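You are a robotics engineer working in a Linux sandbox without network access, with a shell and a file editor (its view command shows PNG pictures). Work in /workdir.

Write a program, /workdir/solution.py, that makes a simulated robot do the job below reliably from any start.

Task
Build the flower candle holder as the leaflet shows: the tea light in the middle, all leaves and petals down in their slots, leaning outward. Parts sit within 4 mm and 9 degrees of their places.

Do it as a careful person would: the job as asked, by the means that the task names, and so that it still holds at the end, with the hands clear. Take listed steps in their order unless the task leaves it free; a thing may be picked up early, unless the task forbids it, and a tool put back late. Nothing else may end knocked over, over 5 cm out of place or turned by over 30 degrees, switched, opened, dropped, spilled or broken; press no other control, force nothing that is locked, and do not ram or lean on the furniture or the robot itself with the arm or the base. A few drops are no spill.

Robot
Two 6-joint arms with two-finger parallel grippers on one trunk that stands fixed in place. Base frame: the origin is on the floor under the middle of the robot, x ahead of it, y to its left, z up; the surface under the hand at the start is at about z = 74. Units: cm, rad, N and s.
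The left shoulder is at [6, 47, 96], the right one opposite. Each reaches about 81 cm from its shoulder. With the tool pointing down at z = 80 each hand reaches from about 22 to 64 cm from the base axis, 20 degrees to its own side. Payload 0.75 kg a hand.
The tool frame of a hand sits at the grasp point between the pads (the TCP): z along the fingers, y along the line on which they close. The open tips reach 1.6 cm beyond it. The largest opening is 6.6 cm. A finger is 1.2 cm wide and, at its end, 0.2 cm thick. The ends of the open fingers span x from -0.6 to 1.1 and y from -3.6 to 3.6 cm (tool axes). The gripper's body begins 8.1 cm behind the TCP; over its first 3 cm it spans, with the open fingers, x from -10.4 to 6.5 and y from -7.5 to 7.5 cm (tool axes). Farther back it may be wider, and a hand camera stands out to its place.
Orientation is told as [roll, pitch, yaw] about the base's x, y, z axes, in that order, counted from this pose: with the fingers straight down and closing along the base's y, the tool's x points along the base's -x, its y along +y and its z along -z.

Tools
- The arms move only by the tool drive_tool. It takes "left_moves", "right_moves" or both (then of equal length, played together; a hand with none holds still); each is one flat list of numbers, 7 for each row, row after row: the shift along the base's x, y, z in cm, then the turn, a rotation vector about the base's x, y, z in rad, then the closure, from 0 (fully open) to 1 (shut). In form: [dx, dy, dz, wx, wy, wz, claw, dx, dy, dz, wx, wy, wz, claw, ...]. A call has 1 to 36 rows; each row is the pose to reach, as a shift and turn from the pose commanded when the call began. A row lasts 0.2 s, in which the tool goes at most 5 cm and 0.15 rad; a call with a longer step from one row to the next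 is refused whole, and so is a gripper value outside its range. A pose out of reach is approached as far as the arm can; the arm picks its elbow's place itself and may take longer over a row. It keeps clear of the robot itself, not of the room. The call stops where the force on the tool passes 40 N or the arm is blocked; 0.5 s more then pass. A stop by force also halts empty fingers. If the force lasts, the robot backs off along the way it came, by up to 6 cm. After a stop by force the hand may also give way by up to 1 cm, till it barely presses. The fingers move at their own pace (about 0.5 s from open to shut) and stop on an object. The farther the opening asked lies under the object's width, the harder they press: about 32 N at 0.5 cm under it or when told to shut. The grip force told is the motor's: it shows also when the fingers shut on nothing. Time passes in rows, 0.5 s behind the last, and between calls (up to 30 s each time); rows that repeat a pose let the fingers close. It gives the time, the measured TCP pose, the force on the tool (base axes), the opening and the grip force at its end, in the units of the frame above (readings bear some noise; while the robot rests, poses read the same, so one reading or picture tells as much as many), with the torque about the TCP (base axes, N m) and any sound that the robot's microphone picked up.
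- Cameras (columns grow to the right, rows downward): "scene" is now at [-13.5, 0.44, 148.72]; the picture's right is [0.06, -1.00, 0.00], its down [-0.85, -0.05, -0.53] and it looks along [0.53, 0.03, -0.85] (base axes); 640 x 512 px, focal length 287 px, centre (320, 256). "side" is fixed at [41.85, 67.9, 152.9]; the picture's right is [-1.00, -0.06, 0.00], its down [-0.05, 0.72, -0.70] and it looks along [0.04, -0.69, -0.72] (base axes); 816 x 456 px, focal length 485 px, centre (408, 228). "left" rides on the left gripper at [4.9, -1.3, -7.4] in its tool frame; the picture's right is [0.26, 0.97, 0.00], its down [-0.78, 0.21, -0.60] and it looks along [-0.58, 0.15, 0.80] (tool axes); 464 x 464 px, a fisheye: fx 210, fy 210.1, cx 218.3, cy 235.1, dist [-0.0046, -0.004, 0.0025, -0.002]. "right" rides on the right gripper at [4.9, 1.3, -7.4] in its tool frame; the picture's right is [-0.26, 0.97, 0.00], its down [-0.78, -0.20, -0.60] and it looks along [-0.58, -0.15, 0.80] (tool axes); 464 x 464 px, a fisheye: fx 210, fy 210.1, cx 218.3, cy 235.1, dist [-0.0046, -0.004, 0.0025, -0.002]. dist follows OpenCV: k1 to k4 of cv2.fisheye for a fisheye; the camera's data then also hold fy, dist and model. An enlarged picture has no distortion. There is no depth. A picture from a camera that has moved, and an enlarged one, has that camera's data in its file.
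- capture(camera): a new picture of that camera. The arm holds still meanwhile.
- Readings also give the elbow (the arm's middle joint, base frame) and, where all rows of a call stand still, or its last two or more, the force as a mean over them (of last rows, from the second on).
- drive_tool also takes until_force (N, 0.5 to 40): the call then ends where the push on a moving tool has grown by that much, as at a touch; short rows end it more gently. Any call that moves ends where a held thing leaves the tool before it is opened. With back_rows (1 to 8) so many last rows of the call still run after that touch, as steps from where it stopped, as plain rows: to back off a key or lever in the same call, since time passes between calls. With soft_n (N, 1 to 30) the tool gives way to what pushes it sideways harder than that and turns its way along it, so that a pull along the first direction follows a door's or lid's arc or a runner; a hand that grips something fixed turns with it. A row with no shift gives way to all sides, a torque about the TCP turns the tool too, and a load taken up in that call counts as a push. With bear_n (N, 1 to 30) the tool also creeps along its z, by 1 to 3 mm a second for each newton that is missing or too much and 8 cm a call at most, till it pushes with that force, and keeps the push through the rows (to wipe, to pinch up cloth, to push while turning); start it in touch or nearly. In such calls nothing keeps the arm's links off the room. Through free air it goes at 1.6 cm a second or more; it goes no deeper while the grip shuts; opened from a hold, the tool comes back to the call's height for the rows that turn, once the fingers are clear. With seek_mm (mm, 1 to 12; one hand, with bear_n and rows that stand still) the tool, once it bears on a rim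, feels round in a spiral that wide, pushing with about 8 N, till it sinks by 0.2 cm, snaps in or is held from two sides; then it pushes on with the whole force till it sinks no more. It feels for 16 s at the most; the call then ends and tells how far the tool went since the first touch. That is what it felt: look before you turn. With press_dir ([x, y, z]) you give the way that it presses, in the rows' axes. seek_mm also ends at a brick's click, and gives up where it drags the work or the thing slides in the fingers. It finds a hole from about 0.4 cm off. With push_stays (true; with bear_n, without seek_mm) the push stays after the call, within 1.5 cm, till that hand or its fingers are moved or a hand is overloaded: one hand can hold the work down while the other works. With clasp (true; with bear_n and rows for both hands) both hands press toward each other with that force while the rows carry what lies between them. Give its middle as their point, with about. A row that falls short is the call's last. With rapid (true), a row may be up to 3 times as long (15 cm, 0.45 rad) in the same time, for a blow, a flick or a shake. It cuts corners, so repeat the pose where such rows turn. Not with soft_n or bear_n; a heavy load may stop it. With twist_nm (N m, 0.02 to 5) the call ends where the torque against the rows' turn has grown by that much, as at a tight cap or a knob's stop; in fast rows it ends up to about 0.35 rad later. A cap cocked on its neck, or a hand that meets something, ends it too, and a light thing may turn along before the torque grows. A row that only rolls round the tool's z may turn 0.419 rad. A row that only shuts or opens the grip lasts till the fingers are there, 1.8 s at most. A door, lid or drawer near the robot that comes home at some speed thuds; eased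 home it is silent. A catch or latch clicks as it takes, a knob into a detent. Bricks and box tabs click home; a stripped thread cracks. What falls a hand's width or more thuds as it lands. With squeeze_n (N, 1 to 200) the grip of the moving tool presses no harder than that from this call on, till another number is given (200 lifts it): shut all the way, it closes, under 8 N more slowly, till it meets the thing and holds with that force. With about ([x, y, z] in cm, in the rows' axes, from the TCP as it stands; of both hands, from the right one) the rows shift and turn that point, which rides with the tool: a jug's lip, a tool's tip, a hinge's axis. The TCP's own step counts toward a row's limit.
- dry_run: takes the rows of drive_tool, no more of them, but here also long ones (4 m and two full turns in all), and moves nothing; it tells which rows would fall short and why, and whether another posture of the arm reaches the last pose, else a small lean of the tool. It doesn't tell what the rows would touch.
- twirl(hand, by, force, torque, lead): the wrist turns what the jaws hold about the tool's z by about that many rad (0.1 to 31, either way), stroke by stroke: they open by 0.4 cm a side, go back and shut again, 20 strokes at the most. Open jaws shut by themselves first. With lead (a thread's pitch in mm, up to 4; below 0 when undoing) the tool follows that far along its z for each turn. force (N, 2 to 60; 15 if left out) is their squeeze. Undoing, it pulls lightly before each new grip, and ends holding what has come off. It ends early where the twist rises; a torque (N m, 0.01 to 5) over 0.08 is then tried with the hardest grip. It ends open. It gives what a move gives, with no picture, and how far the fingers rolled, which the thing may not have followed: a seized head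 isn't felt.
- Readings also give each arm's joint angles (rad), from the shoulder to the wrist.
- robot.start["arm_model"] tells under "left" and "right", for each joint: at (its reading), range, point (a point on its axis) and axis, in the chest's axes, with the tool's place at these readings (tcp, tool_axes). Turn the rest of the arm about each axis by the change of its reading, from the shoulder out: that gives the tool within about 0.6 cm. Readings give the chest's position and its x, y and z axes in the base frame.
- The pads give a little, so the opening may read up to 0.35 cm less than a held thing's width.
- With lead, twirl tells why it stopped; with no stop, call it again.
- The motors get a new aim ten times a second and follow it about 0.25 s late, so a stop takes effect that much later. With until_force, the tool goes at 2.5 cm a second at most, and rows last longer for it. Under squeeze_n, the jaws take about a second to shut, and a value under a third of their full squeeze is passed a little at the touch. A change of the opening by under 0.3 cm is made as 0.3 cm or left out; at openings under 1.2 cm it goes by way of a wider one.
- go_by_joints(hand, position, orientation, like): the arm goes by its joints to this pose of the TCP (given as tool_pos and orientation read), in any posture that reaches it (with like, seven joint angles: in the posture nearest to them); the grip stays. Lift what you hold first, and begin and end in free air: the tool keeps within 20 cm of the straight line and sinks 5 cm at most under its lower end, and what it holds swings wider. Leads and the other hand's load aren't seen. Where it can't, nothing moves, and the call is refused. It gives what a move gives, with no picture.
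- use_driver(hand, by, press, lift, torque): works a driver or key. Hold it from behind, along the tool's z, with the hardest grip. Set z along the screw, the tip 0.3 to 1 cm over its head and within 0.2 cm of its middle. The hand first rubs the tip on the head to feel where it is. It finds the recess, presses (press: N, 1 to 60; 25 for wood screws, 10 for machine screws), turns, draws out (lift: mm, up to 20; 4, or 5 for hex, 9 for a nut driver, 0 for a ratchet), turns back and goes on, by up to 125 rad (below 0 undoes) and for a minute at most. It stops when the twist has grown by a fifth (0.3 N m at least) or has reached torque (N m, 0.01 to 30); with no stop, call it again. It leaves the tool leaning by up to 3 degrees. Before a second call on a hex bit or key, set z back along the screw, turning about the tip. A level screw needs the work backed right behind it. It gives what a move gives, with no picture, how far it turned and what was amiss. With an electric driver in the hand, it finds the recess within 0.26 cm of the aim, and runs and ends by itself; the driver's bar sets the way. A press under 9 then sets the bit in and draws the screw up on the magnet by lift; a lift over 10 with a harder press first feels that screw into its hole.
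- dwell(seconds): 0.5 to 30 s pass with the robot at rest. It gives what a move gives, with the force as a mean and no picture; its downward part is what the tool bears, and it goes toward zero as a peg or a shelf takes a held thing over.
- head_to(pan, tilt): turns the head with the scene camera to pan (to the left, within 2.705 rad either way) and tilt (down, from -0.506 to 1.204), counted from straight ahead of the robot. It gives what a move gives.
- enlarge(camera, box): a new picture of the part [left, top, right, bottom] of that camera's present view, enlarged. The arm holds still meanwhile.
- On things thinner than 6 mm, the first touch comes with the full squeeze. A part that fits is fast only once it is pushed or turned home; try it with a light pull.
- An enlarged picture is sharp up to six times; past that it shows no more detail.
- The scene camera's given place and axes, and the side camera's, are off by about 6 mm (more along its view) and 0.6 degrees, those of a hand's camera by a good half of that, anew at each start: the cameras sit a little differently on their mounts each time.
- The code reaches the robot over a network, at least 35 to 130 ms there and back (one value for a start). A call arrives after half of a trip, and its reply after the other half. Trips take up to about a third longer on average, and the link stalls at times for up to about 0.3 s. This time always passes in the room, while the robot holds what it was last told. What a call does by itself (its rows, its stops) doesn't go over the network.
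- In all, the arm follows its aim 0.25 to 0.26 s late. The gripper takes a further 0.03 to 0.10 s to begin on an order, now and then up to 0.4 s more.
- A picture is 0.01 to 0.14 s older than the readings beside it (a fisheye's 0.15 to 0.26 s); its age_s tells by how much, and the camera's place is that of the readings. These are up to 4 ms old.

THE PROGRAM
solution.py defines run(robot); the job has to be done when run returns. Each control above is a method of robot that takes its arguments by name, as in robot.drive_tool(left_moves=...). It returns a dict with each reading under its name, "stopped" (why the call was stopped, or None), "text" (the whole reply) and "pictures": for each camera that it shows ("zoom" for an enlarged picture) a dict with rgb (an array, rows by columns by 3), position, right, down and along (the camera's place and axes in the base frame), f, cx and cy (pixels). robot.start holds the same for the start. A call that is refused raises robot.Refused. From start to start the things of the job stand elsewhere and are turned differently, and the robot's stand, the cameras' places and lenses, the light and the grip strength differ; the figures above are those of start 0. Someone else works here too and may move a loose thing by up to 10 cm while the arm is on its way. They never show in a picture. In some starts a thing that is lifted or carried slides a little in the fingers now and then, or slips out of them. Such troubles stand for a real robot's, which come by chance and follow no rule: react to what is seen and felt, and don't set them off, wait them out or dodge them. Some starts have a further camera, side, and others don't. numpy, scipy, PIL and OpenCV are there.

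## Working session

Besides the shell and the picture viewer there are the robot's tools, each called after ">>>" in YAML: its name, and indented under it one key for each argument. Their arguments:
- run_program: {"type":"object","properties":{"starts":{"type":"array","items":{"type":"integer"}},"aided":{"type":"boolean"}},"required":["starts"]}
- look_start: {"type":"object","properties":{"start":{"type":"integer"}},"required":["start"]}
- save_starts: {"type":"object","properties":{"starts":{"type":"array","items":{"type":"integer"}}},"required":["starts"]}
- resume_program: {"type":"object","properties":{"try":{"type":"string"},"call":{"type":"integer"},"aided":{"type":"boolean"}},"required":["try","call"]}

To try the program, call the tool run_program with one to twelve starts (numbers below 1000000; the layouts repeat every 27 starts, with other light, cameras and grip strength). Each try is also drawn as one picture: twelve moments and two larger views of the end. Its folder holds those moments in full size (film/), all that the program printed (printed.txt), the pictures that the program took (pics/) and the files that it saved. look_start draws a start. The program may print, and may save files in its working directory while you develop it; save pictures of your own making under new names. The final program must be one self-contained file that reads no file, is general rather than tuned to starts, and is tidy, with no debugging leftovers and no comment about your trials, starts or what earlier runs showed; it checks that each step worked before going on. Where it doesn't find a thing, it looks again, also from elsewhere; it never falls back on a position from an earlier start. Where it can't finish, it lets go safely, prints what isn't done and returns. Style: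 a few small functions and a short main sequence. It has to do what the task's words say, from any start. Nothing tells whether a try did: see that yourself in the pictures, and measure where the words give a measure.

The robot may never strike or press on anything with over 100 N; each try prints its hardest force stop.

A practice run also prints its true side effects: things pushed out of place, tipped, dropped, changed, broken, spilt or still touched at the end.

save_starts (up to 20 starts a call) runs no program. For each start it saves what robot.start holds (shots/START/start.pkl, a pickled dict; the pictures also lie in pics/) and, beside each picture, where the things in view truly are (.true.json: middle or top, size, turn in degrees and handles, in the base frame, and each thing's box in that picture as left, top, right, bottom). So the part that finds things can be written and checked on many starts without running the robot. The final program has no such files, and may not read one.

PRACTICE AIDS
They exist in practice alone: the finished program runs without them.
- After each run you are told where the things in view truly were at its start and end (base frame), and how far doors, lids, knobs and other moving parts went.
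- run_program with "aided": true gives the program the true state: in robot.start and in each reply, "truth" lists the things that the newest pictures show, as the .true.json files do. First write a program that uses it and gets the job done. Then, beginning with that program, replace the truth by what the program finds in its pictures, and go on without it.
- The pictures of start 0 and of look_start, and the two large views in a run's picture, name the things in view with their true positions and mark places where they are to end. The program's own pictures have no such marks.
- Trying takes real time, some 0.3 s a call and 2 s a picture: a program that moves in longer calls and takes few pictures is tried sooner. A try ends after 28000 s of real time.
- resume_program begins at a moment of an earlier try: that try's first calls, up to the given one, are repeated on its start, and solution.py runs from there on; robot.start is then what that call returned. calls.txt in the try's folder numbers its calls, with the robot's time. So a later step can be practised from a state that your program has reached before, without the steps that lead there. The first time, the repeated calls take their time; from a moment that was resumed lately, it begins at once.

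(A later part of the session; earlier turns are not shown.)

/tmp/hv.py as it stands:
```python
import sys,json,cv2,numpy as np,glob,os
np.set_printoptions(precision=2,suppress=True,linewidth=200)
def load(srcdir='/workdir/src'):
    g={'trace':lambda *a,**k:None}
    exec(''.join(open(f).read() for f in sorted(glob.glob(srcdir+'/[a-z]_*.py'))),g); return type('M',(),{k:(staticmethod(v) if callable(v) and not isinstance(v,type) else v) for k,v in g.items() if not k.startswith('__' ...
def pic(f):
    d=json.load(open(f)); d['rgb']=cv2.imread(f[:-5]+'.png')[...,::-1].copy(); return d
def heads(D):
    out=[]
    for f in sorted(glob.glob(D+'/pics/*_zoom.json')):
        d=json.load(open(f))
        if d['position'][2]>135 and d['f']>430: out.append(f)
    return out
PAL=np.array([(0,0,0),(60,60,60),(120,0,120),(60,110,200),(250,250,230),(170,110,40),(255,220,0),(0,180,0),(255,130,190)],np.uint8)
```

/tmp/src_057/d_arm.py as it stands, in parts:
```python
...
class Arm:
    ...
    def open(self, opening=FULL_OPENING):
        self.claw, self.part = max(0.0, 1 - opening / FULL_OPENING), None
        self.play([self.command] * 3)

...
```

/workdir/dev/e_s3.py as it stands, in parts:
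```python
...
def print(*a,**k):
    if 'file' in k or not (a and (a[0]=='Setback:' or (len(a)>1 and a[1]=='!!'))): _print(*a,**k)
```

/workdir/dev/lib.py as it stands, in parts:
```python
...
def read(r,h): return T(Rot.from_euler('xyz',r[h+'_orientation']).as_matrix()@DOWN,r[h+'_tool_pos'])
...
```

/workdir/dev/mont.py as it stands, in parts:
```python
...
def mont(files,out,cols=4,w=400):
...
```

>>> run_program:
  starts: [324,205,222,234,459,621,1431,1836,864,1512,1782,675]
  aided: false

```text
start 324: the program ran to its end; ended at 1373 s after 930 calls; force stops 0; side effects: none; picture: runs/060_start324/film.png
truly, at the start (base frame, cm): flower base middle [50.5, -2.2, 75.2], turned -96.0 degrees; yellow tea light middle [36.7, -0.3, 74.7], turned -90.0 degrees; clay leaf middle [44.1, 34.0, 77.0], turned -89.0 degrees; clay leaf middle [44.3, 26.0, 77.0], turned -89.0 degrees; clay leaf middle [44.5, 18.1, 77.0], turned -89.0 degrees; clay leaf middle [53.2, 30.3, 77.0], turned -89.0 degrees; clay leaf middle [53.4, 22.3, 77.0], turned -89.0 degrees; clay petal middle [59.5, -15.8, 77.8], turned -117.0 degrees; clay petal middle [55.9, -22.9, 77.9], turned -117.0 degrees; clay petal middle [52.3, -30.1, 77.8], turned -117.0 degrees; clay petal middle [65.8, -23.4, 77.8], turned -117.0 degrees; clay petal middle [62.2, -30.5, 77.8], turned -117.0 degrees; leaf stand middle [46.5, 26.1, 74.9], turned -89.0 degrees; leaflet middle [75.7, 19.6, 87.3], turned -105.0 degrees
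truly, at the end (base frame, cm): flower base middle [33.6, -0.5, 75.2], turned -95.0 degrees; yellow tea light middle [33.6, -0.5, 76.4], turned -97.0 degrees; clay leaf middle [32.1, 6.5, 77.6], turned 13.0 degrees; clay leaf middle [30.8, -7.1, 77.6], turned 157.0 degrees; clay leaf middle [39.8, 3.1, 77.6], turned -59.0 degrees; clay leaf middle [26.5, 0.1, 77.6], turned 85.0 degrees; clay leaf middle [39.0, -5.2, 77.6], turned -131.0 degrees; clay petal middle [35.7, 4.3, 78.5], turned -23.0 degrees; clay petal middle [38.8, -1.0, 78.4], turned -95.0 degrees; clay petal middle [29.1, -3.2, 78.5], turned 121.0 degrees; clay petal middle [82.4, -23.8, 74.2], turned 79.0 degrees; clay petal middle [34.8, -5.6, 78.5], turned -167.0 degrees; leaf stand middle [46.2, 26.2, 74.9], turned -89.0 degrees; petal stand middle [57.6, -24.0, 74.9], turned -118.0 degrees
Setback: right arm stopped: stopped in row 4 (right hand): the held thing left the tool; the commanded pose is now the measured one
Setback: no petal is in view
Setback: no petal is in view
Setback: no petal is in view
Setback: no petal is in view
Setback: no petal is in view
Setback: no petal is in view
Setback: no petal is in view
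Setback: no petal is in view
Setback: no petal is in view
Setback: no petal is in view
Setback: no petal is in view
Setback: no petal is in view
Setback: no petal is in view
Setback: no petal is in view
Setback: no petal is in view
Setback: no petal is in view
Setback: no petal is in view
Setback: no petal is in view
Setback: no petal is in view
Setback: no petal is in view
Setback: no petal is in view
Setback: no petal is in view
Setback: no petal is in view
Setback: no petal is in view
Not finished. Empty seats: {'tea light': 0, 'leaf': 0, 'petal': 1}

start 205: the program ran to its end; ended at 734 s after 524 calls; force stops 0; side effects: none; picture: runs/060_start205/film.png
truly, at the start (base frame, cm): flower base middle [54.9, -0.7, 75.2], turned -87.0 degrees; yellow tea light middle [37.1, 10.9, 74.7], turned -79.0 degrees; clay leaf middle [48.0, 39.5, 77.0], turned -125.0 degrees; clay leaf middle [43.3, 33.0, 77.0], turned -125.0 degrees; clay leaf middle [38.7, 26.5, 77.0], turned -125.0 degrees; clay leaf middle [53.0, 31.1, 77.0], turned -125.0 degrees; clay leaf middle [48.4, 24.5, 77.0], turned -125.0 degrees; clay petal middle [43.0, -15.9, 77.8], turned -87.0 degrees; clay petal middle [43.3, -23.9, 77.9], turned -87.0 degrees; clay petal middle [43.7, -31.9, 77.8], turned -87.0 degrees; clay petal middle [52.1, -19.5, 77.8], turned -87.0 degrees; clay petal middle [52.5, -27.5, 77.8], turned -87.0 degrees; leaf stand middle [45.2, 31.7, 74.9], turned -125.0 degrees; petal stand middle [45.7, -23.8, 74.9], turned -87.0 degrees
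truly, at the end (base frame, cm): flower base middle [33.4, -0.9, 75.2], turned -85.0 degrees; yellow tea light middle [33.5, -0.9, 76.4], turned -84.0 degrees; clay leaf middle [31.7, -7.9, 77.6], turned 167.0 degrees; clay leaf middle [26.3, -1.5, 77.6], turned 95.0 degrees; clay leaf middle [30.7, 5.7, 77.6], turned 23.0 degrees; clay leaf middle [38.8, 3.7, 77.6], turned -49.0 degrees; clay leaf middle [39.5, -4.6, 77.6], turned -121.0 degrees; clay petal middle [28.9, 1.8, 78.5], turned 59.0 degrees; clay petal middle [34.6, 4.2, 78.5], turned -13.0 degrees; clay petal middle [35.4, -5.7, 78.5], turned -157.0 degrees; clay petal middle [29.4, -4.3, 78.5], turned 131.0 degrees; clay petal middle [38.6, -0.5, 78.5], turned -85.0 degrees; leaf stand middle [45.3, 31.6, 74.9], turned -125.0 degrees; petal stand middle [45.7, -23.6, 74.9], turned -87.0 degrees

start 222: the program ran to its end; ended at 791 s after 534 calls; force stops 0; side effects: none; picture: runs/060_start222/film.png
truly, at the start (base frame, cm): flower base middle [46.9, 0.6, 75.2], turned -102.0 degrees; yellow tea light middle [47.4, 13.0, 74.7], turned -81.0 degrees; clay leaf middle [48.2, 36.8, 77.0], turned -104.0 degrees; clay leaf middle [46.4, 29.0, 77.0], turned -104.0 degrees; clay leaf middle [44.5, 21.2, 77.0], turned -104.0 degrees; clay leaf middle [56.1, 30.8, 77.0], turned -104.0 degrees; clay leaf middle [54.2, 23.0, 77.0], turned -104.0 degrees; clay petal middle [55.3, -19.7, 77.8], turned -90.0 degrees; clay petal middle [55.3, -27.7, 77.9], turned -90.0 degrees; clay petal middle [55.2, -35.7, 77.8], turned -90.0 degrees; clay petal middle [64.3, -23.8, 77.8], turned -90.0 degrees; clay petal middle [64.2, -31.8, 77.8], turned -90.0 degrees; leaf stand middle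 [48.5, 28.5, 74.9], turned -104.0 degrees
truly, at the end (base frame, cm): flower base middle [34.2, -1.2, 75.2], turned -94.0 degrees; yellow tea light middle [34.2, -1.2, 76.4], turned -94.0 degrees; clay leaf middle [32.4, 5.8, 77.6], turned 14.0 degrees; clay leaf middle [40.2, 2.7, 77.6], turned -58.0 degrees; clay leaf middle [31.5, -7.8, 77.6], turned 158.0 degrees; clay leaf middle [27.0, -0.7, 77.6], turned 86.0 degrees; clay leaf middle [39.7, -5.7, 77.6], turned -130.0 degrees; clay petal middle [29.7, -4.0, 78.5], turned 122.0 degrees; clay petal middle [36.1, 3.7, 78.5], turned -22.0 degrees; clay petal middle [39.4, -1.5, 78.4], turned -94.0 degrees; clay petal middle [30.1, 2.2, 78.5], turned 50.0 degrees; clay petal middle [35.5, -6.2, 78.5], turned -166.0 degrees; leaf stand middle [48.5, 28.6, 74.9], turned -104.0 degrees; petal stand middle [57.3, -27.8, 74.9], turned -91.0 degrees

start 234: the program ran to its end; ended at 734 s after 515 calls; force stops 0; side effects: none; picture: runs/060_start234/film.png
truly, at the start (base frame, cm): flower base middle [52.3, -3.6, 75.2], turned -80.0 degrees; yellow tea light middle [49.3, 13.3, 74.7], turned -105.0 degrees; clay leaf middle [53.9, 38.4, 77.0], turned -115.0 degrees; clay leaf middle [50.5, 31.1, 77.0], turned -115.0 degrees; clay leaf middle [47.2, 23.9, 77.0], turned -115.0 degrees; clay leaf middle [60.4, 31.0, 77.0], turned -115.0 degrees; clay leaf middle [57.1, 23.8, 77.0], turned -115.0 degrees; clay petal middle [41.4, -17.5, 77.8], turned -105.0 degrees; clay petal middle [39.3, -25.2, 77.9], turned -105.0 degrees; clay petal middle [37.3, -32.9, 77.8], turned -105.0 degrees; clay petal middle [49.1, -23.6, 77.8], turned -105.0 degrees; clay petal middle [47.0, -31.3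, 77.8], turned -105.0 degrees; petal stand middle [41.6, -25.8, 74.9], turned -105.0 degrees; leaf stand middle [52.6, 30.2, 74.9], turned -115.0 degrees
truly, at the end (base frame, cm): flower base middle [34.5, -0.6, 75.2], turned -77.0 degrees; yellow tea light middle [34.4, -0.5, 76.4], turned -124.0 degrees; clay leaf middle [41.1, -3.3, 77.6], turned -113.0 degrees; clay leaf middle [33.9, -7.7, 77.6], turned 175.0 degrees; clay leaf middle [30.8, 5.6, 77.6], turned 31.0 degrees; clay leaf middle [39.2, 4.9, 77.6], turned -41.0 degrees; clay leaf middle [27.5, -2.2, 77.6], turned 103.0 degrees; clay petal middle [34.9, 4.7, 78.5], turned -5.0 degrees; clay petal middle [39.6, 0.6, 78.4], turned -77.0 degrees; clay petal middle [31.1, -4.5, 78.5], turned 139.0 degrees; clay petal middle [37.2, -5.0, 78.5], turned -149.0 degrees; clay petal middle [29.7, 1.5, 78.5], turned 67.0 degrees; petal stand middle [41.7, -25.7, 74.9], turned -105.0 degrees; leaf stand middle [52.5, 30.2, 74.9], turned -114.0 degrees
Setback: left arm cannot reach [34.8 -1.3 77.8]

start 459: the program ran to its end; ended at 827 s after 560 calls; force stops 0; side effects: none; picture: runs/060_start459/film.png
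truly, at the start (base frame, cm): flower base middle [50.5, -2.2, 75.2], turned -96.0 degrees; yellow tea light middle [36.7, -0.3, 74.7], turned -90.0 degrees; clay leaf middle [44.0, 34.1, 77.0], turned -89.0 degrees; clay leaf middle [44.2, 26.1, 77.0], turned -89.0 degrees; clay leaf middle [44.4, 18.1, 77.0], turned -89.0 degrees; clay leaf middle [53.1, 30.3, 77.0], turned -89.0 degrees; clay leaf middle [53.3, 22.3, 77.0], turned -89.0 degrees; clay petal middle [59.5, -15.7, 77.8], turned -117.0 degrees; clay petal middle [55.9, -22.9, 77.9], turned -117.0 degrees; clay petal middle [52.3, -30.0, 77.8], turned -117.0 degrees; clay petal middle [65.8, -23.4, 77.8], turned -117.0 degrees; clay petal middle [62.2, -30.5, 77.8], turned -117.0 degrees; leaf stand middle [46.5, 26.1, 74.9], turned -89.0 degrees; petal stand middle [58.0, -23.9, 74.9], turned -117.0 degrees
truly, at the end (base frame, cm): flower base middle [33.4, -1.3, 75.2], turned -92.0 degrees; yellow tea light middle [33.4, -1.4, 76.4], turned -99.0 degrees; clay leaf middle [31.5, 5.5, 77.6], turned 16.0 degrees; clay leaf middle [39.4, 2.7, 77.6], turned -56.0 degrees; clay leaf middle [30.9, -8.1, 77.6], turned 160.0 degrees; clay leaf middle [26.3, -1.1, 77.6], turned 88.0 degrees; clay leaf middle [39.0, -5.8, 77.6], turned -128.0 degrees; clay petal middle [29.3, 1.9, 78.5], turned 52.0 degrees; clay petal middle [29.1, -4.3, 78.5], turned 124.0 degrees; clay petal middle [38.7, -1.6, 78.5], turned -92.0 degrees; clay petal middle [35.2, 3.6, 78.5], turned -20.0 degrees; clay petal middle [34.9, -6.4, 78.5], turned -164.0 degrees; leaf stand middle [46.3, 26.2, 74.9], turned -89.0 degrees; petal stand middle [57.7, -24.0, 74.9], turned -117.0 degrees

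start 621: the program ran to its end; ended at 798 s after 542 calls; force stops 0; side effects: none; picture: runs/060_start621/film.png
truly, at the start (base frame, cm): flower base middle [50.5, -2.2, 75.2], turned -96.0 degrees; yellow tea light middle [36.7, -0.3, 74.7], turned -90.0 degrees; clay leaf middle [44.1, 34.0, 77.0], turned -89.0 degrees; clay leaf middle [44.3, 26.0, 77.0], turned -89.0 degrees; clay leaf middle [44.5, 18.1, 77.0], turned -89.0 degrees; clay leaf middle [53.2, 30.3, 77.0], turned -89.0 degrees; clay leaf middle [53.4, 22.3, 77.0], turned -89.0 degrees; clay petal middle [59.5, -15.8, 77.8], turned -117.0 degrees; clay petal middle [55.9, -22.9, 77.9], turned -117.0 degrees; clay petal middle [52.3, -30.1, 77.8], turned -117.0 degrees; clay petal middle [65.8, -23.4, 77.8], turned -117.0 degrees; clay petal middle [62.2, -30.5, 77.8], turned -117.0 degrees; petal stand middle [58.0, -24.0, 74.9], turned -117.0 degrees; leaf stand middle [46.5, 26.1, 74.9], turned -89.0 degrees
truly, at the end (base frame, cm): flower base middle [33.8, -1.3, 75.2], turned -93.0 degrees; yellow tea light middle [33.9, -1.3, 76.4], turned -95.0 degrees; clay leaf middle [32.0, 5.6, 77.6], turned 15.0 degrees; clay leaf middle [31.3, -8.0, 77.6], turned 159.0 degrees; clay leaf middle [39.8, 2.7, 77.6], turned -57.0 degrees; clay leaf middle [26.7, -0.9, 77.6], turned 87.0 degrees; clay leaf middle [39.4, -5.8, 77.6], turned -129.0 degrees; clay petal middle [35.7, 3.6, 78.5], turned -21.0 degrees; clay petal middle [39.1, -1.5, 78.4], turned -93.0 degrees; clay petal middle [29.5, -4.1, 78.5], turned 123.0 degrees; clay petal middle [29.8, 2.0, 78.5], turned 51.0 degrees; clay petal middle [35.3, -6.3, 78.5], turned -165.0 degrees; leaf stand middle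 [46.3, 26.0, 74.9], turned -89.0 degrees; petal stand middle [57.8, -23.9, 74.9], turned -117.0 degrees

start 1431: the program ran to its end; ended at 805 s after 549 calls; force stops 0; side effects: none; picture: runs/060_start1431/film.png
truly, at the start (base frame, cm): flower base middle [50.5, -2.2, 75.2], turned -96.0 degrees; yellow tea light middle [36.7, -0.3, 74.7], turned -90.0 degrees; clay leaf middle [44.1, 34.0, 77.0], turned -89.0 degrees; clay leaf middle [44.3, 26.0, 77.0], turned -89.0 degrees; clay leaf middle [44.5, 18.1, 77.0], turned -89.0 degrees; clay leaf middle [53.2, 30.3, 77.0], turned -89.0 degrees; clay leaf middle [53.4, 22.3, 77.0], turned -89.0 degrees; clay petal middle [59.5, -15.8, 77.8], turned -117.0 degrees; clay petal middle [55.9, -22.9, 77.9], turned -117.0 degrees; clay petal middle [52.3, -30.1, 77.8], turned -117.0 degrees; clay petal middle [65.8, -23.4, 77.8], turned -117.0 degrees; clay petal middle [62.2, -30.5, 77.8], turned -117.0 degrees; leaf stand middle [46.5, 26.1, 74.9], turned -89.0 degrees
truly, at the end (base frame, cm): flower base middle [33.5, -1.5, 75.2], turned -91.0 degrees; yellow tea light middle [33.6, -1.5, 76.4], turned -98.0 degrees; clay leaf middle [31.5, 5.3, 77.6], turned 17.0 degrees; clay leaf middle [31.2, -8.3, 77.6], turned 161.0 degrees; clay leaf middle [39.4, 2.6, 77.6], turned -55.0 degrees; clay leaf middle [26.3, -1.3, 77.6], turned 89.0 degrees; clay leaf middle [39.2, -5.9, 77.6], turned -127.0 degrees; clay petal middle [29.3, 1.7, 78.5], turned 53.0 degrees; clay petal middle [35.2, 3.4, 78.5], turned -19.0 degrees; clay petal middle [38.8, -1.6, 78.4], turned -91.0 degrees; clay petal middle [35.0, -6.5, 78.5], turned -163.0 degrees; clay petal middle [29.2, -4.5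, 78.5], turned 125.0 degrees; leaf stand middle [46.5, 26.0, 74.9], turned -88.0 degrees; petal stand middle [57.9, -23.8, 74.9], turned -116.0 degrees

start 1836: the program ran to its end; ended at 823 s after 567 calls; force stops 0; side effects: none; picture: runs/060_start1836/film.png
truly, at the start (base frame, cm): flower base middle [50.5, -2.2, 75.2], turned -96.0 degrees; yellow tea light middle [36.7, -0.3, 74.7], turned -90.0 degrees; clay leaf middle [44.1, 34.0, 77.0], turned -89.0 degrees; clay leaf middle [44.3, 26.0, 77.0], turned -89.0 degrees; clay leaf middle [44.5, 18.1, 77.0], turned -89.0 degrees; clay leaf middle [53.2, 30.3, 77.0], turned -89.0 degrees; clay leaf middle [53.4, 22.3, 77.0], turned -89.0 degrees; clay petal middle [59.5, -15.8, 77.8], turned -117.0 degrees; clay petal middle [55.9, -22.9, 77.9], turned -117.0 degrees; clay petal middle [52.3, -30.1, 77.8], turned -117.0 degrees; clay petal middle [65.8, -23.4, 77.8], turned -117.0 degrees; clay petal middle [62.2, -30.5, 77.8], turned -117.0 degrees; leaf stand middle [46.5, 26.1, 74.9], turned -89.0 degrees; leaflet middle [75.7, 19.6, 87.3], turned -105.0 degrees
truly, at the end (base frame, cm): flower base middle [33.8, -0.9, 75.2], turned -97.0 degrees; yellow tea light middle [33.8, -1.0, 76.4], turned -102.0 degrees; clay leaf middle [32.5, 6.1, 77.6], turned 11.0 degrees; clay leaf middle [30.7, -7.4, 77.6], turned 155.0 degrees; clay leaf middle [40.1, 2.5, 77.6], turned -61.0 degrees; clay leaf middle [26.7, 0.0, 77.6], turned 83.0 degrees; clay leaf middle [39.0, -5.8, 77.6], turned -133.0 degrees; clay petal middle [30.0, 2.7, 78.5], turned 47.0 degrees; clay petal middle [39.0, -1.6, 78.4], turned -97.0 degrees; clay petal middle [29.2, -3.4, 78.5], turned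 119.0 degrees; clay petal middle [34.7, -6.1, 78.5], turned -169.0 degrees; clay petal middle [36.0, 3.8, 78.5], turned -25.0 degrees; leaf stand middle [46.2, 25.9, 74.9], turned -88.0 degrees; petal stand middle [57.7, -24.0, 74.9], turned -117.0 degrees

start 864: the program ran to its end; ended at 1055 s after 687 calls; force stops 0; side effects: none; picture: runs/060_start864/film.png
truly, at the start (base frame, cm): flower base middle [50.5, -2.2, 75.2], turned -96.0 degrees; yellow tea light middle [36.7, -0.3, 74.7], turned -90.0 degrees; clay leaf middle [44.1, 34.0, 77.0], turned -89.0 degrees; clay leaf middle [44.3, 26.0, 77.0], turned -89.0 degrees; clay leaf middle [44.5, 18.1, 77.0], turned -89.0 degrees; clay leaf middle [53.2, 30.3, 77.0], turned -89.0 degrees; clay leaf middle [53.4, 22.3, 77.0], turned -89.0 degrees; clay petal middle [59.5, -15.8, 77.8], turned -117.0 degrees; clay petal middle [55.9, -22.9, 77.9], turned -117.0 degrees; clay petal middle [52.3, -30.1, 77.8], turned -117.0 degrees; clay petal middle [65.8, -23.4, 77.8], turned -117.0 degrees; clay petal middle [62.2, -30.5, 77.8], turned -117.0 degrees; leaf stand middle [46.5, 26.1, 74.9], turned -89.0 degrees
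truly, at the end (base frame, cm): flower base middle [33.4, -1.2, 75.2], turned -96.0 degrees; yellow tea light middle [33.5, -1.2, 76.4], turned -108.0 degrees; clay leaf middle [32.0, 5.8, 77.6], turned 12.0 degrees; clay leaf middle [30.5, -7.7, 77.6], turned 156.0 degrees; clay leaf middle [39.6, 2.4, 77.6], turned -60.0 degrees; clay leaf middle [26.3, -0.4, 77.6], turned 84.0 degrees; clay leaf middle [38.8, -5.9, 77.6], turned -132.0 degrees; clay petal middle [29.5, 2.3, 78.5], turned 48.0 degrees; clay petal middle [35.6, 3.6, 78.5], turned -24.0 degrees; clay petal middle [38.7, -1.7, 78.4], turned -96.0 degrees; clay petal middle [34.5, -6.3, 78.5], turned -168.0 degrees; clay petal middle [28.9, -3.8, 78.5], turned 120.0 degrees; leaf stand middle [46.2, 26.2, 74.9], turned -88.0 degrees; petal stand middle [57.9, -23.7, 74.9], turned -117.0 degrees
Setback: right arm stopped: stopped in row 5 (right hand): the held thing left the tool; the commanded pose is now the measured one

start 1512: the program ran to its end; ended at 815 s after 555 calls; force stops 0; side effects: none; picture: runs/060_start1512/film.png
truly, at the start (base frame, cm): flower base middle [50.5, -2.2, 75.2], turned -96.0 degrees; yellow tea light middle [36.7, -0.3, 74.7], turned -90.0 degrees; clay leaf middle [44.1, 34.0, 77.0], turned -89.0 degrees; clay leaf middle [44.3, 26.0, 77.0], turned -89.0 degrees; clay leaf middle [44.5, 18.1, 77.0], turned -89.0 degrees; clay leaf middle [53.2, 30.3, 77.0], turned -89.0 degrees; clay leaf middle [53.4, 22.3, 77.0], turned -89.0 degrees; clay petal middle [59.5, -15.8, 77.8], turned -117.0 degrees; clay petal middle [55.9, -22.9, 77.9], turned -117.0 degrees; clay petal middle [52.3, -30.1, 77.8], turned -117.0 degrees; clay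 petal middle [65.8, -23.4, 77.8], turned -117.0 degrees; clay petal middle [62.2, -30.5, 77.8], turned -117.0 degrees; leaf stand middle [46.5, 26.1, 74.9], turned -89.0 degrees
truly, at the end (base frame, cm): flower base middle [34.0, -1.2, 75.2], turned -95.0 degrees; yellow tea light middle [34.1, -1.3, 76.4], turned -97.0 degrees; clay leaf middle [32.4, 5.8, 77.6], turned 13.0 degrees; clay leaf middle [31.3, -7.8, 77.6], turned 157.0 degrees; clay leaf middle [40.1, 2.5, 77.6], turned -59.0 degrees; clay leaf middle [26.9, -0.7, 77.6], turned 85.0 degrees; clay leaf middle [39.5, -5.9, 77.6], turned -131.0 degrees; clay petal middle [36.1, 3.6, 78.5], turned -23.0 degrees; clay petal middle [39.3, -1.6, 78.4], turned -95.0 degrees; clay petal middle [29.5, -3.9, 78.5], turned 121.0 degrees; clay petal middle [30.0, 2.2, 78.5], turned 49.0 degrees; clay petal middle [35.2, -6.3, 78.5], turned -167.0 degrees; leaf stand middle [46.5, 26.2, 74.9], turned -89.0 degrees; petal stand middle [57.8, -23.9, 74.9], turned -116.0 degrees
Setback: the base is not clearly seen

start 1782: the program ran to its end; ended at 821 s after 569 calls; force stops 0; side effects: none; picture: runs/060_start1782/film.png
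truly, at the start (base frame, cm): flower base middle [50.5, -2.2, 75.2], turned -96.0 degrees; yellow tea light middle [36.7, -0.3, 74.7], turned -90.0 degrees; clay leaf middle [44.1, 34.0, 77.0], turned -89.0 degrees; clay leaf middle [44.3, 26.0, 77.0], turned -89.0 degrees; clay leaf middle [44.5, 18.1, 77.0], turned -89.0 degrees; clay leaf middle [53.2, 30.3, 77.0], turned -89.0 degrees; clay leaf middle [53.4, 22.3, 77.0], turned -89.0 degrees; clay petal middle [59.5, -15.8, 77.8], turned -117.0 degrees; clay petal middle [55.9, -22.9, 77.9], turned -117.0 degrees; clay petal middle [52.3, -30.1, 77.8], turned -117.0 degrees; clay petal middle [65.8, -23.4, 77.8], turned -117.0 degrees; clay petal middle [62.2, -30.5, 77.8], turned -117.0 degrees; leaf stand middle [46.5, 26.1, 74.9], turned -89.0 degrees; leaflet middle [75.7, 19.6, 87.3], turned -105.0 degrees
truly, at the end (base frame, cm): flower base middle [33.7, -1.2, 75.2], turned -87.0 degrees; yellow tea light middle [33.7, -1.2, 76.4], turned -99.0 degrees; clay leaf middle [31.1, 5.5, 77.6], turned 21.0 degrees; clay leaf middle [31.9, -8.1, 77.6], turned 165.0 degrees; clay leaf middle [39.3, 3.3, 77.6], turned -51.0 degrees; clay leaf middle [26.6, -1.6, 77.6], turned 93.0 degrees; clay leaf middle [39.7, -5.1, 77.6], turned -123.0 degrees; clay petal middle [35.1, 3.9, 78.5], turned -15.0 degrees; clay petal middle [29.6, -4.5, 78.5], turned 129.0 degrees; clay petal middle [39.0, -0.9, 78.4], turned -87.0 degrees; clay petal middle [35.6, -6.1, 78.5], turned -159.0 degrees; clay petal middle [29.3, 1.6, 78.5], turned 57.0 degrees; leaf stand middle [46.4, 26.0, 74.9], turned -89.0 degrees; petal stand middle [57.5, -24.0, 74.9], turned -117.0 degrees

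start 675: the program ran to its end; ended at 873 s after 622 calls; force stops 0; side effects: none; picture: runs/060_start675/film.png
truly, at the start (base frame, cm): flower base middle [50.5, -2.2, 75.2], turned -96.0 degrees; yellow tea light middle [36.7, -0.3, 74.7], turned -90.0 degrees; clay leaf middle [44.1, 34.0, 77.0], turned -89.0 degrees; clay leaf middle [44.3, 26.0, 77.0], turned -89.0 degrees; clay leaf middle [44.5, 18.1, 77.0], turned -89.0 degrees; clay leaf middle [53.2, 30.3, 77.0], turned -89.0 degrees; clay leaf middle [53.4, 22.3, 77.0], turned -89.0 degrees; clay petal middle [59.5, -15.8, 77.8], turned -117.0 degrees; clay petal middle [55.9, -22.9, 77.9], turned -117.0 degrees; clay petal middle [52.3, -30.1, 77.8], turned -117.0 degrees; clay petal middle [65.8, -23.4, 77.8], turned -117.0 degrees; clay petal middle [62.2, -30.5, 77.8], turned -117.0 degrees; leaf stand middle [46.5, 26.1, 74.9], turned -89.0 degrees
truly, at the end (base frame, cm): flower base middle [33.7, -1.5, 75.2], turned -94.0 degrees; yellow tea light middle [33.7, -1.5, 76.4], turned -99.0 degrees; clay leaf middle [31.9, 5.4, 77.6], turned 14.0 degrees; clay leaf middle [39.2, -6.1, 77.6], turned -130.0 degrees; clay leaf middle [31.0, -8.2, 77.6], turned 158.0 degrees; clay leaf middle [26.5, -1.1, 77.6], turned 86.0 degrees; clay leaf middle [39.7, 2.3, 77.6], turned -58.0 degrees; clay petal middle [35.6, 3.4, 78.5], turned -22.0 degrees; clay petal middle [38.9, -1.8, 78.4], turned -94.0 degrees; clay petal middle [29.2, -4.3, 78.5], turned 122.0 degrees; clay petal middle [29.6, 1.9, 78.5], turned 50.0 degrees; clay petal middle [34.9, -6.6, 78.5], turned -166.0 degrees; leaf stand middle [46.3, 26.1, 74.9], turned -89.0 degrees; petal stand middle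 [57.8, -24.0, 74.9], turned -116.0 degrees
```

```bash
cd /workdir; cat > /tmp/t8.py <<'E'
exec(open('/tmp/hv.py').read())
import sys; sys.path.insert(0,'/workdir/dev'); from mont import mont
D=sys.argv[1]
F=sorted(glob.glob(D+'/pics/*_zoom.json'))
calls=[l.split() for l in open(D+'/calls.txt')]
en=[c for c in calls if c[-1]=='enlarge']
for i,(f,c) in enumerate(zip(F,en)):
    d=json.load(open(f))
    if int(sys.argv[2])<=int(c[0])<=int(sys.argv[3]): print(c[0],c[1],os.path.basename(f)[:3],np.round(d['position'],1),round(d['f']))
E
python /tmp/t8.py runs/060_start324 300 560 | awk '$NF!=1454 && $NF!=1456 && $NF!=1455' | tr '\n' ';'; ls runs/060_start324/film
```

```text
301 437.8 342 [44.6 29.3 87.7] 231;303 440.6 344 [45.5 29.  84.8] 231;305 442.4 346 [45.9 28.9 84.8] 231;309 449.3 350 [45.2 28.9 87.1] 231;313 460.9 355 [35.9  2.  91.7] 231;315 463.7 357 [35.1  0.8 87.9] 231;316 463.8 358 [35.1  0.8 87.9] 1154;318 465.9 360 [35.1  0.7 87.4] 231;319 466.0 361 [35.1  0.7 87.4] 1158;321 468.5 363 [35.1  0.8 85.9] 231;322 468.7 364 [35.1  0.8 85.9] 1154;325 472.4 367 [35.3  0.8 85.1] 231;326 472.5 368 [35.3  0.8 85.1] 1158;330 478.2 372 [36.7  0.2 88.8] 231;336 490.9 379 [-12.8   0.  149.5] 463;340 497.5 383 [ 44.7 -25.3  94. ] 231;342 500.0 385 [ 47.  -25.3  89.6] 231;344 502.4 387 [ 47.5 -25.8  87. ] 231;346 504.3 389 [ 47.4 -25.6  86.8] 231;350 510.8 393 [ 46.8 -25.3  88.7] 231;356 525.8 400 [36.8  0.3 93.5] 231;358 528.6 402 [36.4 -0.3 89.4] 231;359 528.7 403 [36.4 -0.3 89.4] 1053;361 530.6 405 [36.4 -0.2 89. ] 231;362 530.7 406 [36.4 -0.2 89. ] 1059;364 533.5 408 [36.3 -0.  88.2] 231;365 533.6 409 [36.3 -0.  88.2] 1048;368 537.3 412 [36.2  0.  89.1] 231;369 537.5 413 [36.2  0.  89.1] 1048;371 540.1 415 [36.3 -0.2 87.5] 231;372 540.2 416 [36.3 -0.2 87.5] 1048;375 544.0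 420 [36.3 -0.  86.7] 231;376 544.1 421 [36.3 -0.  86.7] 1035;380 549.9 425 [37.3  1.  90.2] 231;386 563.1 431 [-12.8   0.  149.5] 463;390 569.9 435 [ 47.3 -17.7  93.1] 231;392 572.5 438 [ 50.1 -18.4  89.6] 231;394 575.0 440 [ 50.7 -18.2  86.2] 231;396 577.0 442 [ 50.4 -18.   86.1] 231;400 583.6 446 [ 49.9 -17.8  88.1] 231;405 592.6 451 [32.2  0.8 93.1] 231;407 595.3 453 [31.7  1.7 89.2] 231;408 595.4 454 [31.7  1.8 89.2] 1063;410 597.6 456 [31.7  1.9 88.6] 231;411 597.7 457 [31.7  1.9 88.6] 1071;413 600.2 459 [31.6  1.9 87.2] 231;414 600.4 460 [31.6  1.9 87.2] 1063;417 604.1 464 [31.7  1.9 86.3] 231;418 604.3 465 [31.8  1.9 86.3] 1071;422 610.0 469 [30.   2.2 90.1] 231;428 620.3 475 [-12.8   0.  149.5] 463;432 627.6 479 [ 50.6 -10.7  92.9] 231;434 630.0 481 [ 53.  -10.8  88.7] 231;436 632.5 483 [ 53.7 -10.9  85.7] 231;438 634.4 485 [ 53.6 -10.8  85.9] 231;442 641.0 490 [ 53.3 -10.6  88.4] 231;447 651.6 495 [32.2 -2.3 93. ] 231;449 654.5 497 [31.7 -1.5 88.9] 231;450 654.6 498 [31.7 -1.5 88.9] 987;452 656.7 500 [31.6 -1.6 88.2] 231;453 656.9 501 [31.6 -1.6 88.2] 1004;455 659.4 503 [31.6 -1.5 87.4] 231;456 659.6 504 [31.6 -1.5 87.4] 995;459 663.5 507 [31.3 -1.6 88.1] 231;460 663.7 508 [31.3 -1.6 88.1] 996;462 666.0 510 [31.4 -1.7 87.1] 231;463 666.3 511 [31.4 -1.7 87.1] 987;466 676.1 515 [31.3 -2.  86.3] 231;467 676.2 516 [31.3 -2.  86.3] 995;470 679.5 519 [31.4 -2.  86. ] 231;471 679.6 520 [31.4 -2.  86. ] 1002;475 685.5 524 [30.5 -3.4 89.6] 231;481 696.3 530 [-12.8   0.  149.5] 463;485 703.0 534 [ 53.4 -25.2  93. ] 231;487 705.5 536 [ 55.6 -25.5  89.6] 231;489 708.0 538 [ 56.5 -25.8  86.4] 231;491 710.0 540 [ 56.4 -25.8  86.3] 231;493 712.0 543 [ 56.4 -25.7  86.1] 231;497 718.7 547 [ 55.9 -25.3  88.4] 231;502 728.2 552 [34.6  2.2 92.8] 231;504 731.1 554 [34.8  2.5 89.2]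 231;505 731.2 555 [34.8  2.5 89.2] 1080;507 733.4 557 [34.9  2.3 88.4] 231;508 733.5 558 [34.9  2.3 88.4] 1082;510 735.9 560 [34.9  2.3 87.1] 231;511 736.1 561 [34.9  2.3 87.1] 1082;514 739.8 564 [34.9  2.7 86.1] 231;515 740.0 565 [34.9  2.7 86.1] 1059;519 745.7 569 [34.6  4.6 89.9] 231;525 755.8 576 [-12.8   0.  149.5] 463;529 763.4 580 [ 56.4 -17.8  92.5] 231;531 766.1 582 [ 58.8 -19.4  88.8] 231;533 768.7 584 [ 59.5 -19.5  85.6] 231;535 770.7 586 [ 59.4 -19.   85.7] 231;539 777.3 590 [ 59.  -18.8  87.8] 231;547 790.1 599 [-12.8   0.  149.5] 463;548 790.5 600 [-12.8   0.  149.5] 342;551 795.8 603 [ 37.2  18.7 111.5] 108;556 805.3 608 [ 37.  -18.8 111.5] 108;00_0s.png
01_51s.png
02_87s.png
03_148s.png
04_209s.png
05_325s.png
06_459s.png
07_676s.png
08_790s.png
09_979s.png
10_1146s.png
11_1373s.png
```

View /workdir/runs/060_start324/film.png

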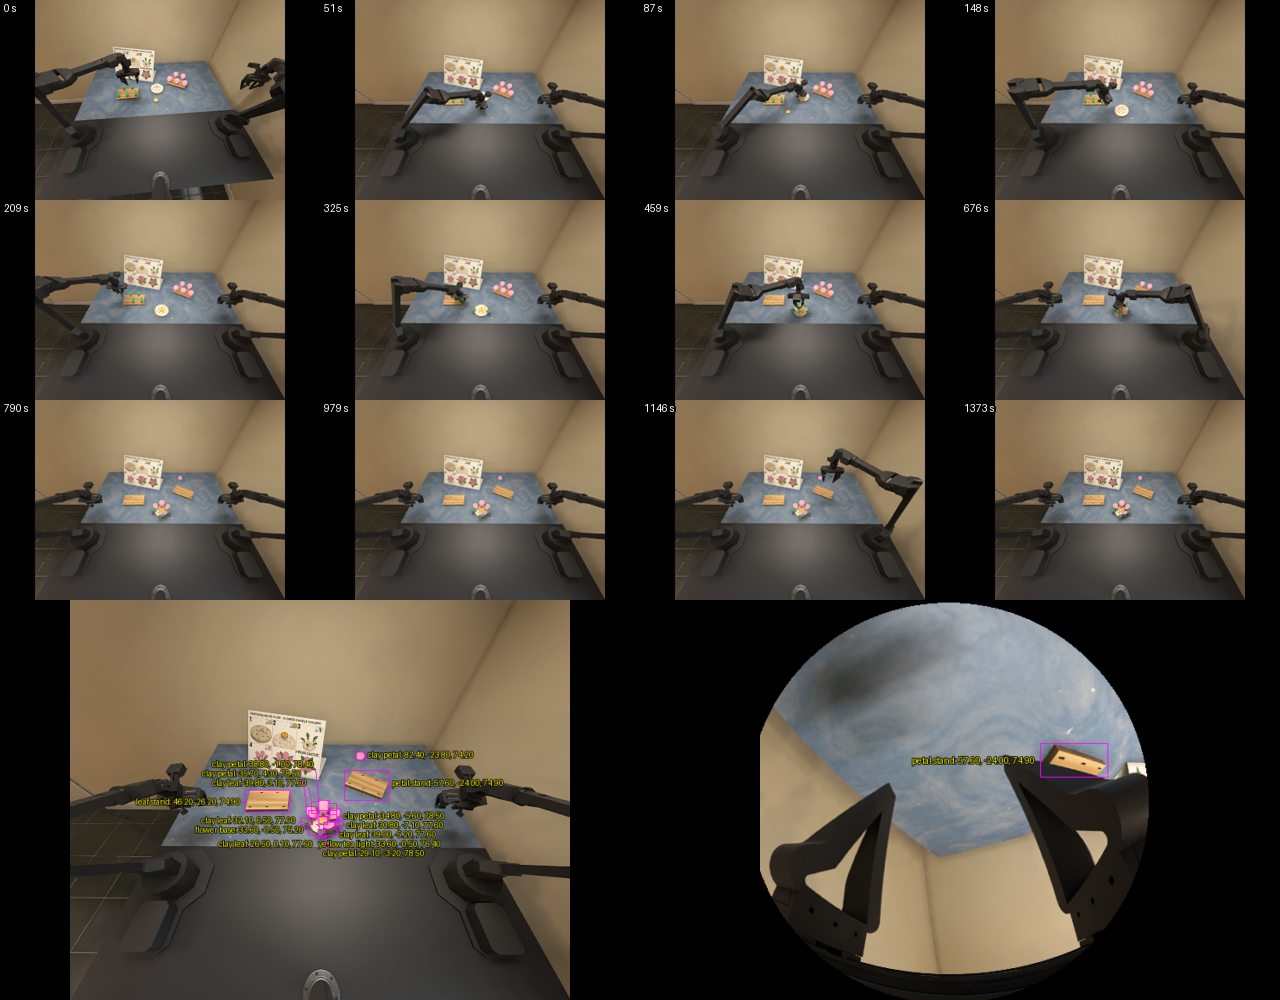

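```bash
cd /workdir; cat > /tmp/t9.py <<'E'
exec(open('/tmp/hv.py').read())
import sys; sys.path.insert(0,'/workdir/dev'); from mont import mont
ims=[]
for D in ('060_start324','060_start864','056_start326','054_start302'):
    D='/workdir/runs/'+D
    F=sorted(glob.glob(D+'/pics/*_zoom.json')); J=[json.load(open(f)) for f in F]
    calls=[l.split() for l in open(D+'/calls.txt')]; en=[c for c in calls if c[-1]=='enlarge']
    head=[i for i,d in enumerate(J) if d['position'][2]>135 and d['f']>430]
    print(D[-12:],[(en[i][1],j-i) for i,j in zip(head,head[1:])][:18])
    for n,(i,j) in enumerate(zip(head,head[1:])):
        if n>2 and 4<j-i<9 and J[j-1]['position'][2]<100 and not any(J[k]['f']>900 for k in range(i,j)):
            print('  drop after',en[j-1][:2],np.round(J[j-1]['position'],1),[' '.join(c) for c in calls[int(en[j-1][0])-4:int(en[j][0])]])
            ims+=[cv2.imread(F[k][:-5]+'.png') for k in (j-2,j-1,j)]; break
mont(ims,'/tmp/m4.png',3,440)
E
python /tmp/t9.py
```

```text
060_start324 [('22.1', 9), ('118.2', 20), ('185.5', 17), ('242.1', 18), ('308.6', 17), ('365.9', 17), ('428.8', 16), ('490.9', 20), ('563.1', 16), ('620.3', 22), ('696.3', 17), ('755.8', 6), ('790.1', 4), ('814.8', 4), ('839.5', 4), ('863.9', 4), ('888.1', 4), ('912.3', 4)]
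  drop after ['539', '777.3'] [ 59.  -18.8  87.8] ['536 773.0 s drive_tool', '537 774.6 s drive_tool', '538 777.2 s drive_tool', '539 777.3 s enlarge', '540 779.4 s drive_tool', '541 781.3 s drive_tool', '542 782.9 s drive_tool', '543 784.5 s drive_tool', '544 785.3 s go_by_joints', '545 789.1 s drive_tool', '546 790.0 s go_by_joints', '547 790.1 s enlarge']
060_start864 [('22.0', 9), ('117.4', 21), ('185.9', 16), ('239.3', 24), ('322.2', 22), ('390.7', 16), ('452.7', 16), ('509.2', 17), ('566.3', 17), ('625.9', 17), ('690.1', 19), ('767.7', 8)]
  drop after ['559', '800.1'] [34.3  1.2 92.5] ['556 795.4 s drive_tool', '557 798.4 s drive_tool', '558 800.1 s drive_tool', '559 800.1 s enlarge', '560 802.6 s drive_tool', '561 804.2 s drive_tool', '562 805.8 s drive_tool', '563 806.6 s go_by_joints', '564 808.6 s drive_tool', '565 813.3 s drive_tool', '566 814.2 s go_by_joints', '567 814.3 s enlarge']
056_start326 [('20.9', 3), ('42.2', 3), ('96.0', 18), ('168.9', 17), ('229.1', 16), ('284.5', 17), ('349.2', 16), ('405.5', 16), ('460.8', 16), ('514.7', 19), ('582.2', 7), ('617.7', 30), ('849.6', 28)]
  drop after ['420', '603.7'] [ 41.9 -32.8  88.8] ['417 599.5 s drive_tool', '418 601.1 s drive_tool', '419 603.7 s drive_tool', '420 603.7 s enlarge', '421 605.8 s drive_tool', '422 609.1 s drive_tool', '423 610.7 s drive_tool', '424 612.5 s drive_tool', '425 613.3 s go_by_joints', '426 616.9 s drive_tool', '427 617.7 s go_by_joints', '428 617.7 s enlarge']
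054_start302 [('21.1', 3), ('69.1', 22), ('144.2', 16), ('196.4', 16), ('252.2', 15), ('305.0', 16), ('360.8', 16), ('421.3', 16), ('480.9', 17), ('543.8', 16), ('601.0', 7), ('643.6', 28)]
  drop after ['445', '623.3'] [ 57.5 -27.5  89.3] ['442 619.1 s drive_tool', '443 620.7 s drive_tool', '444 623.3 s drive_tool', '445 623.3 s enlarge', '446 625.4 s drive_tool', '447 628.1 s drive_tool', '448 634.1 s drive_tool', '449 635.6 s drive_tool', '450 637.2 s drive_tool', '451 638.0 s go_by_joints', '452 642.7 s drive_tool', '453 643.6 s go_by_joints', '454 643.6 s enlarge']
```

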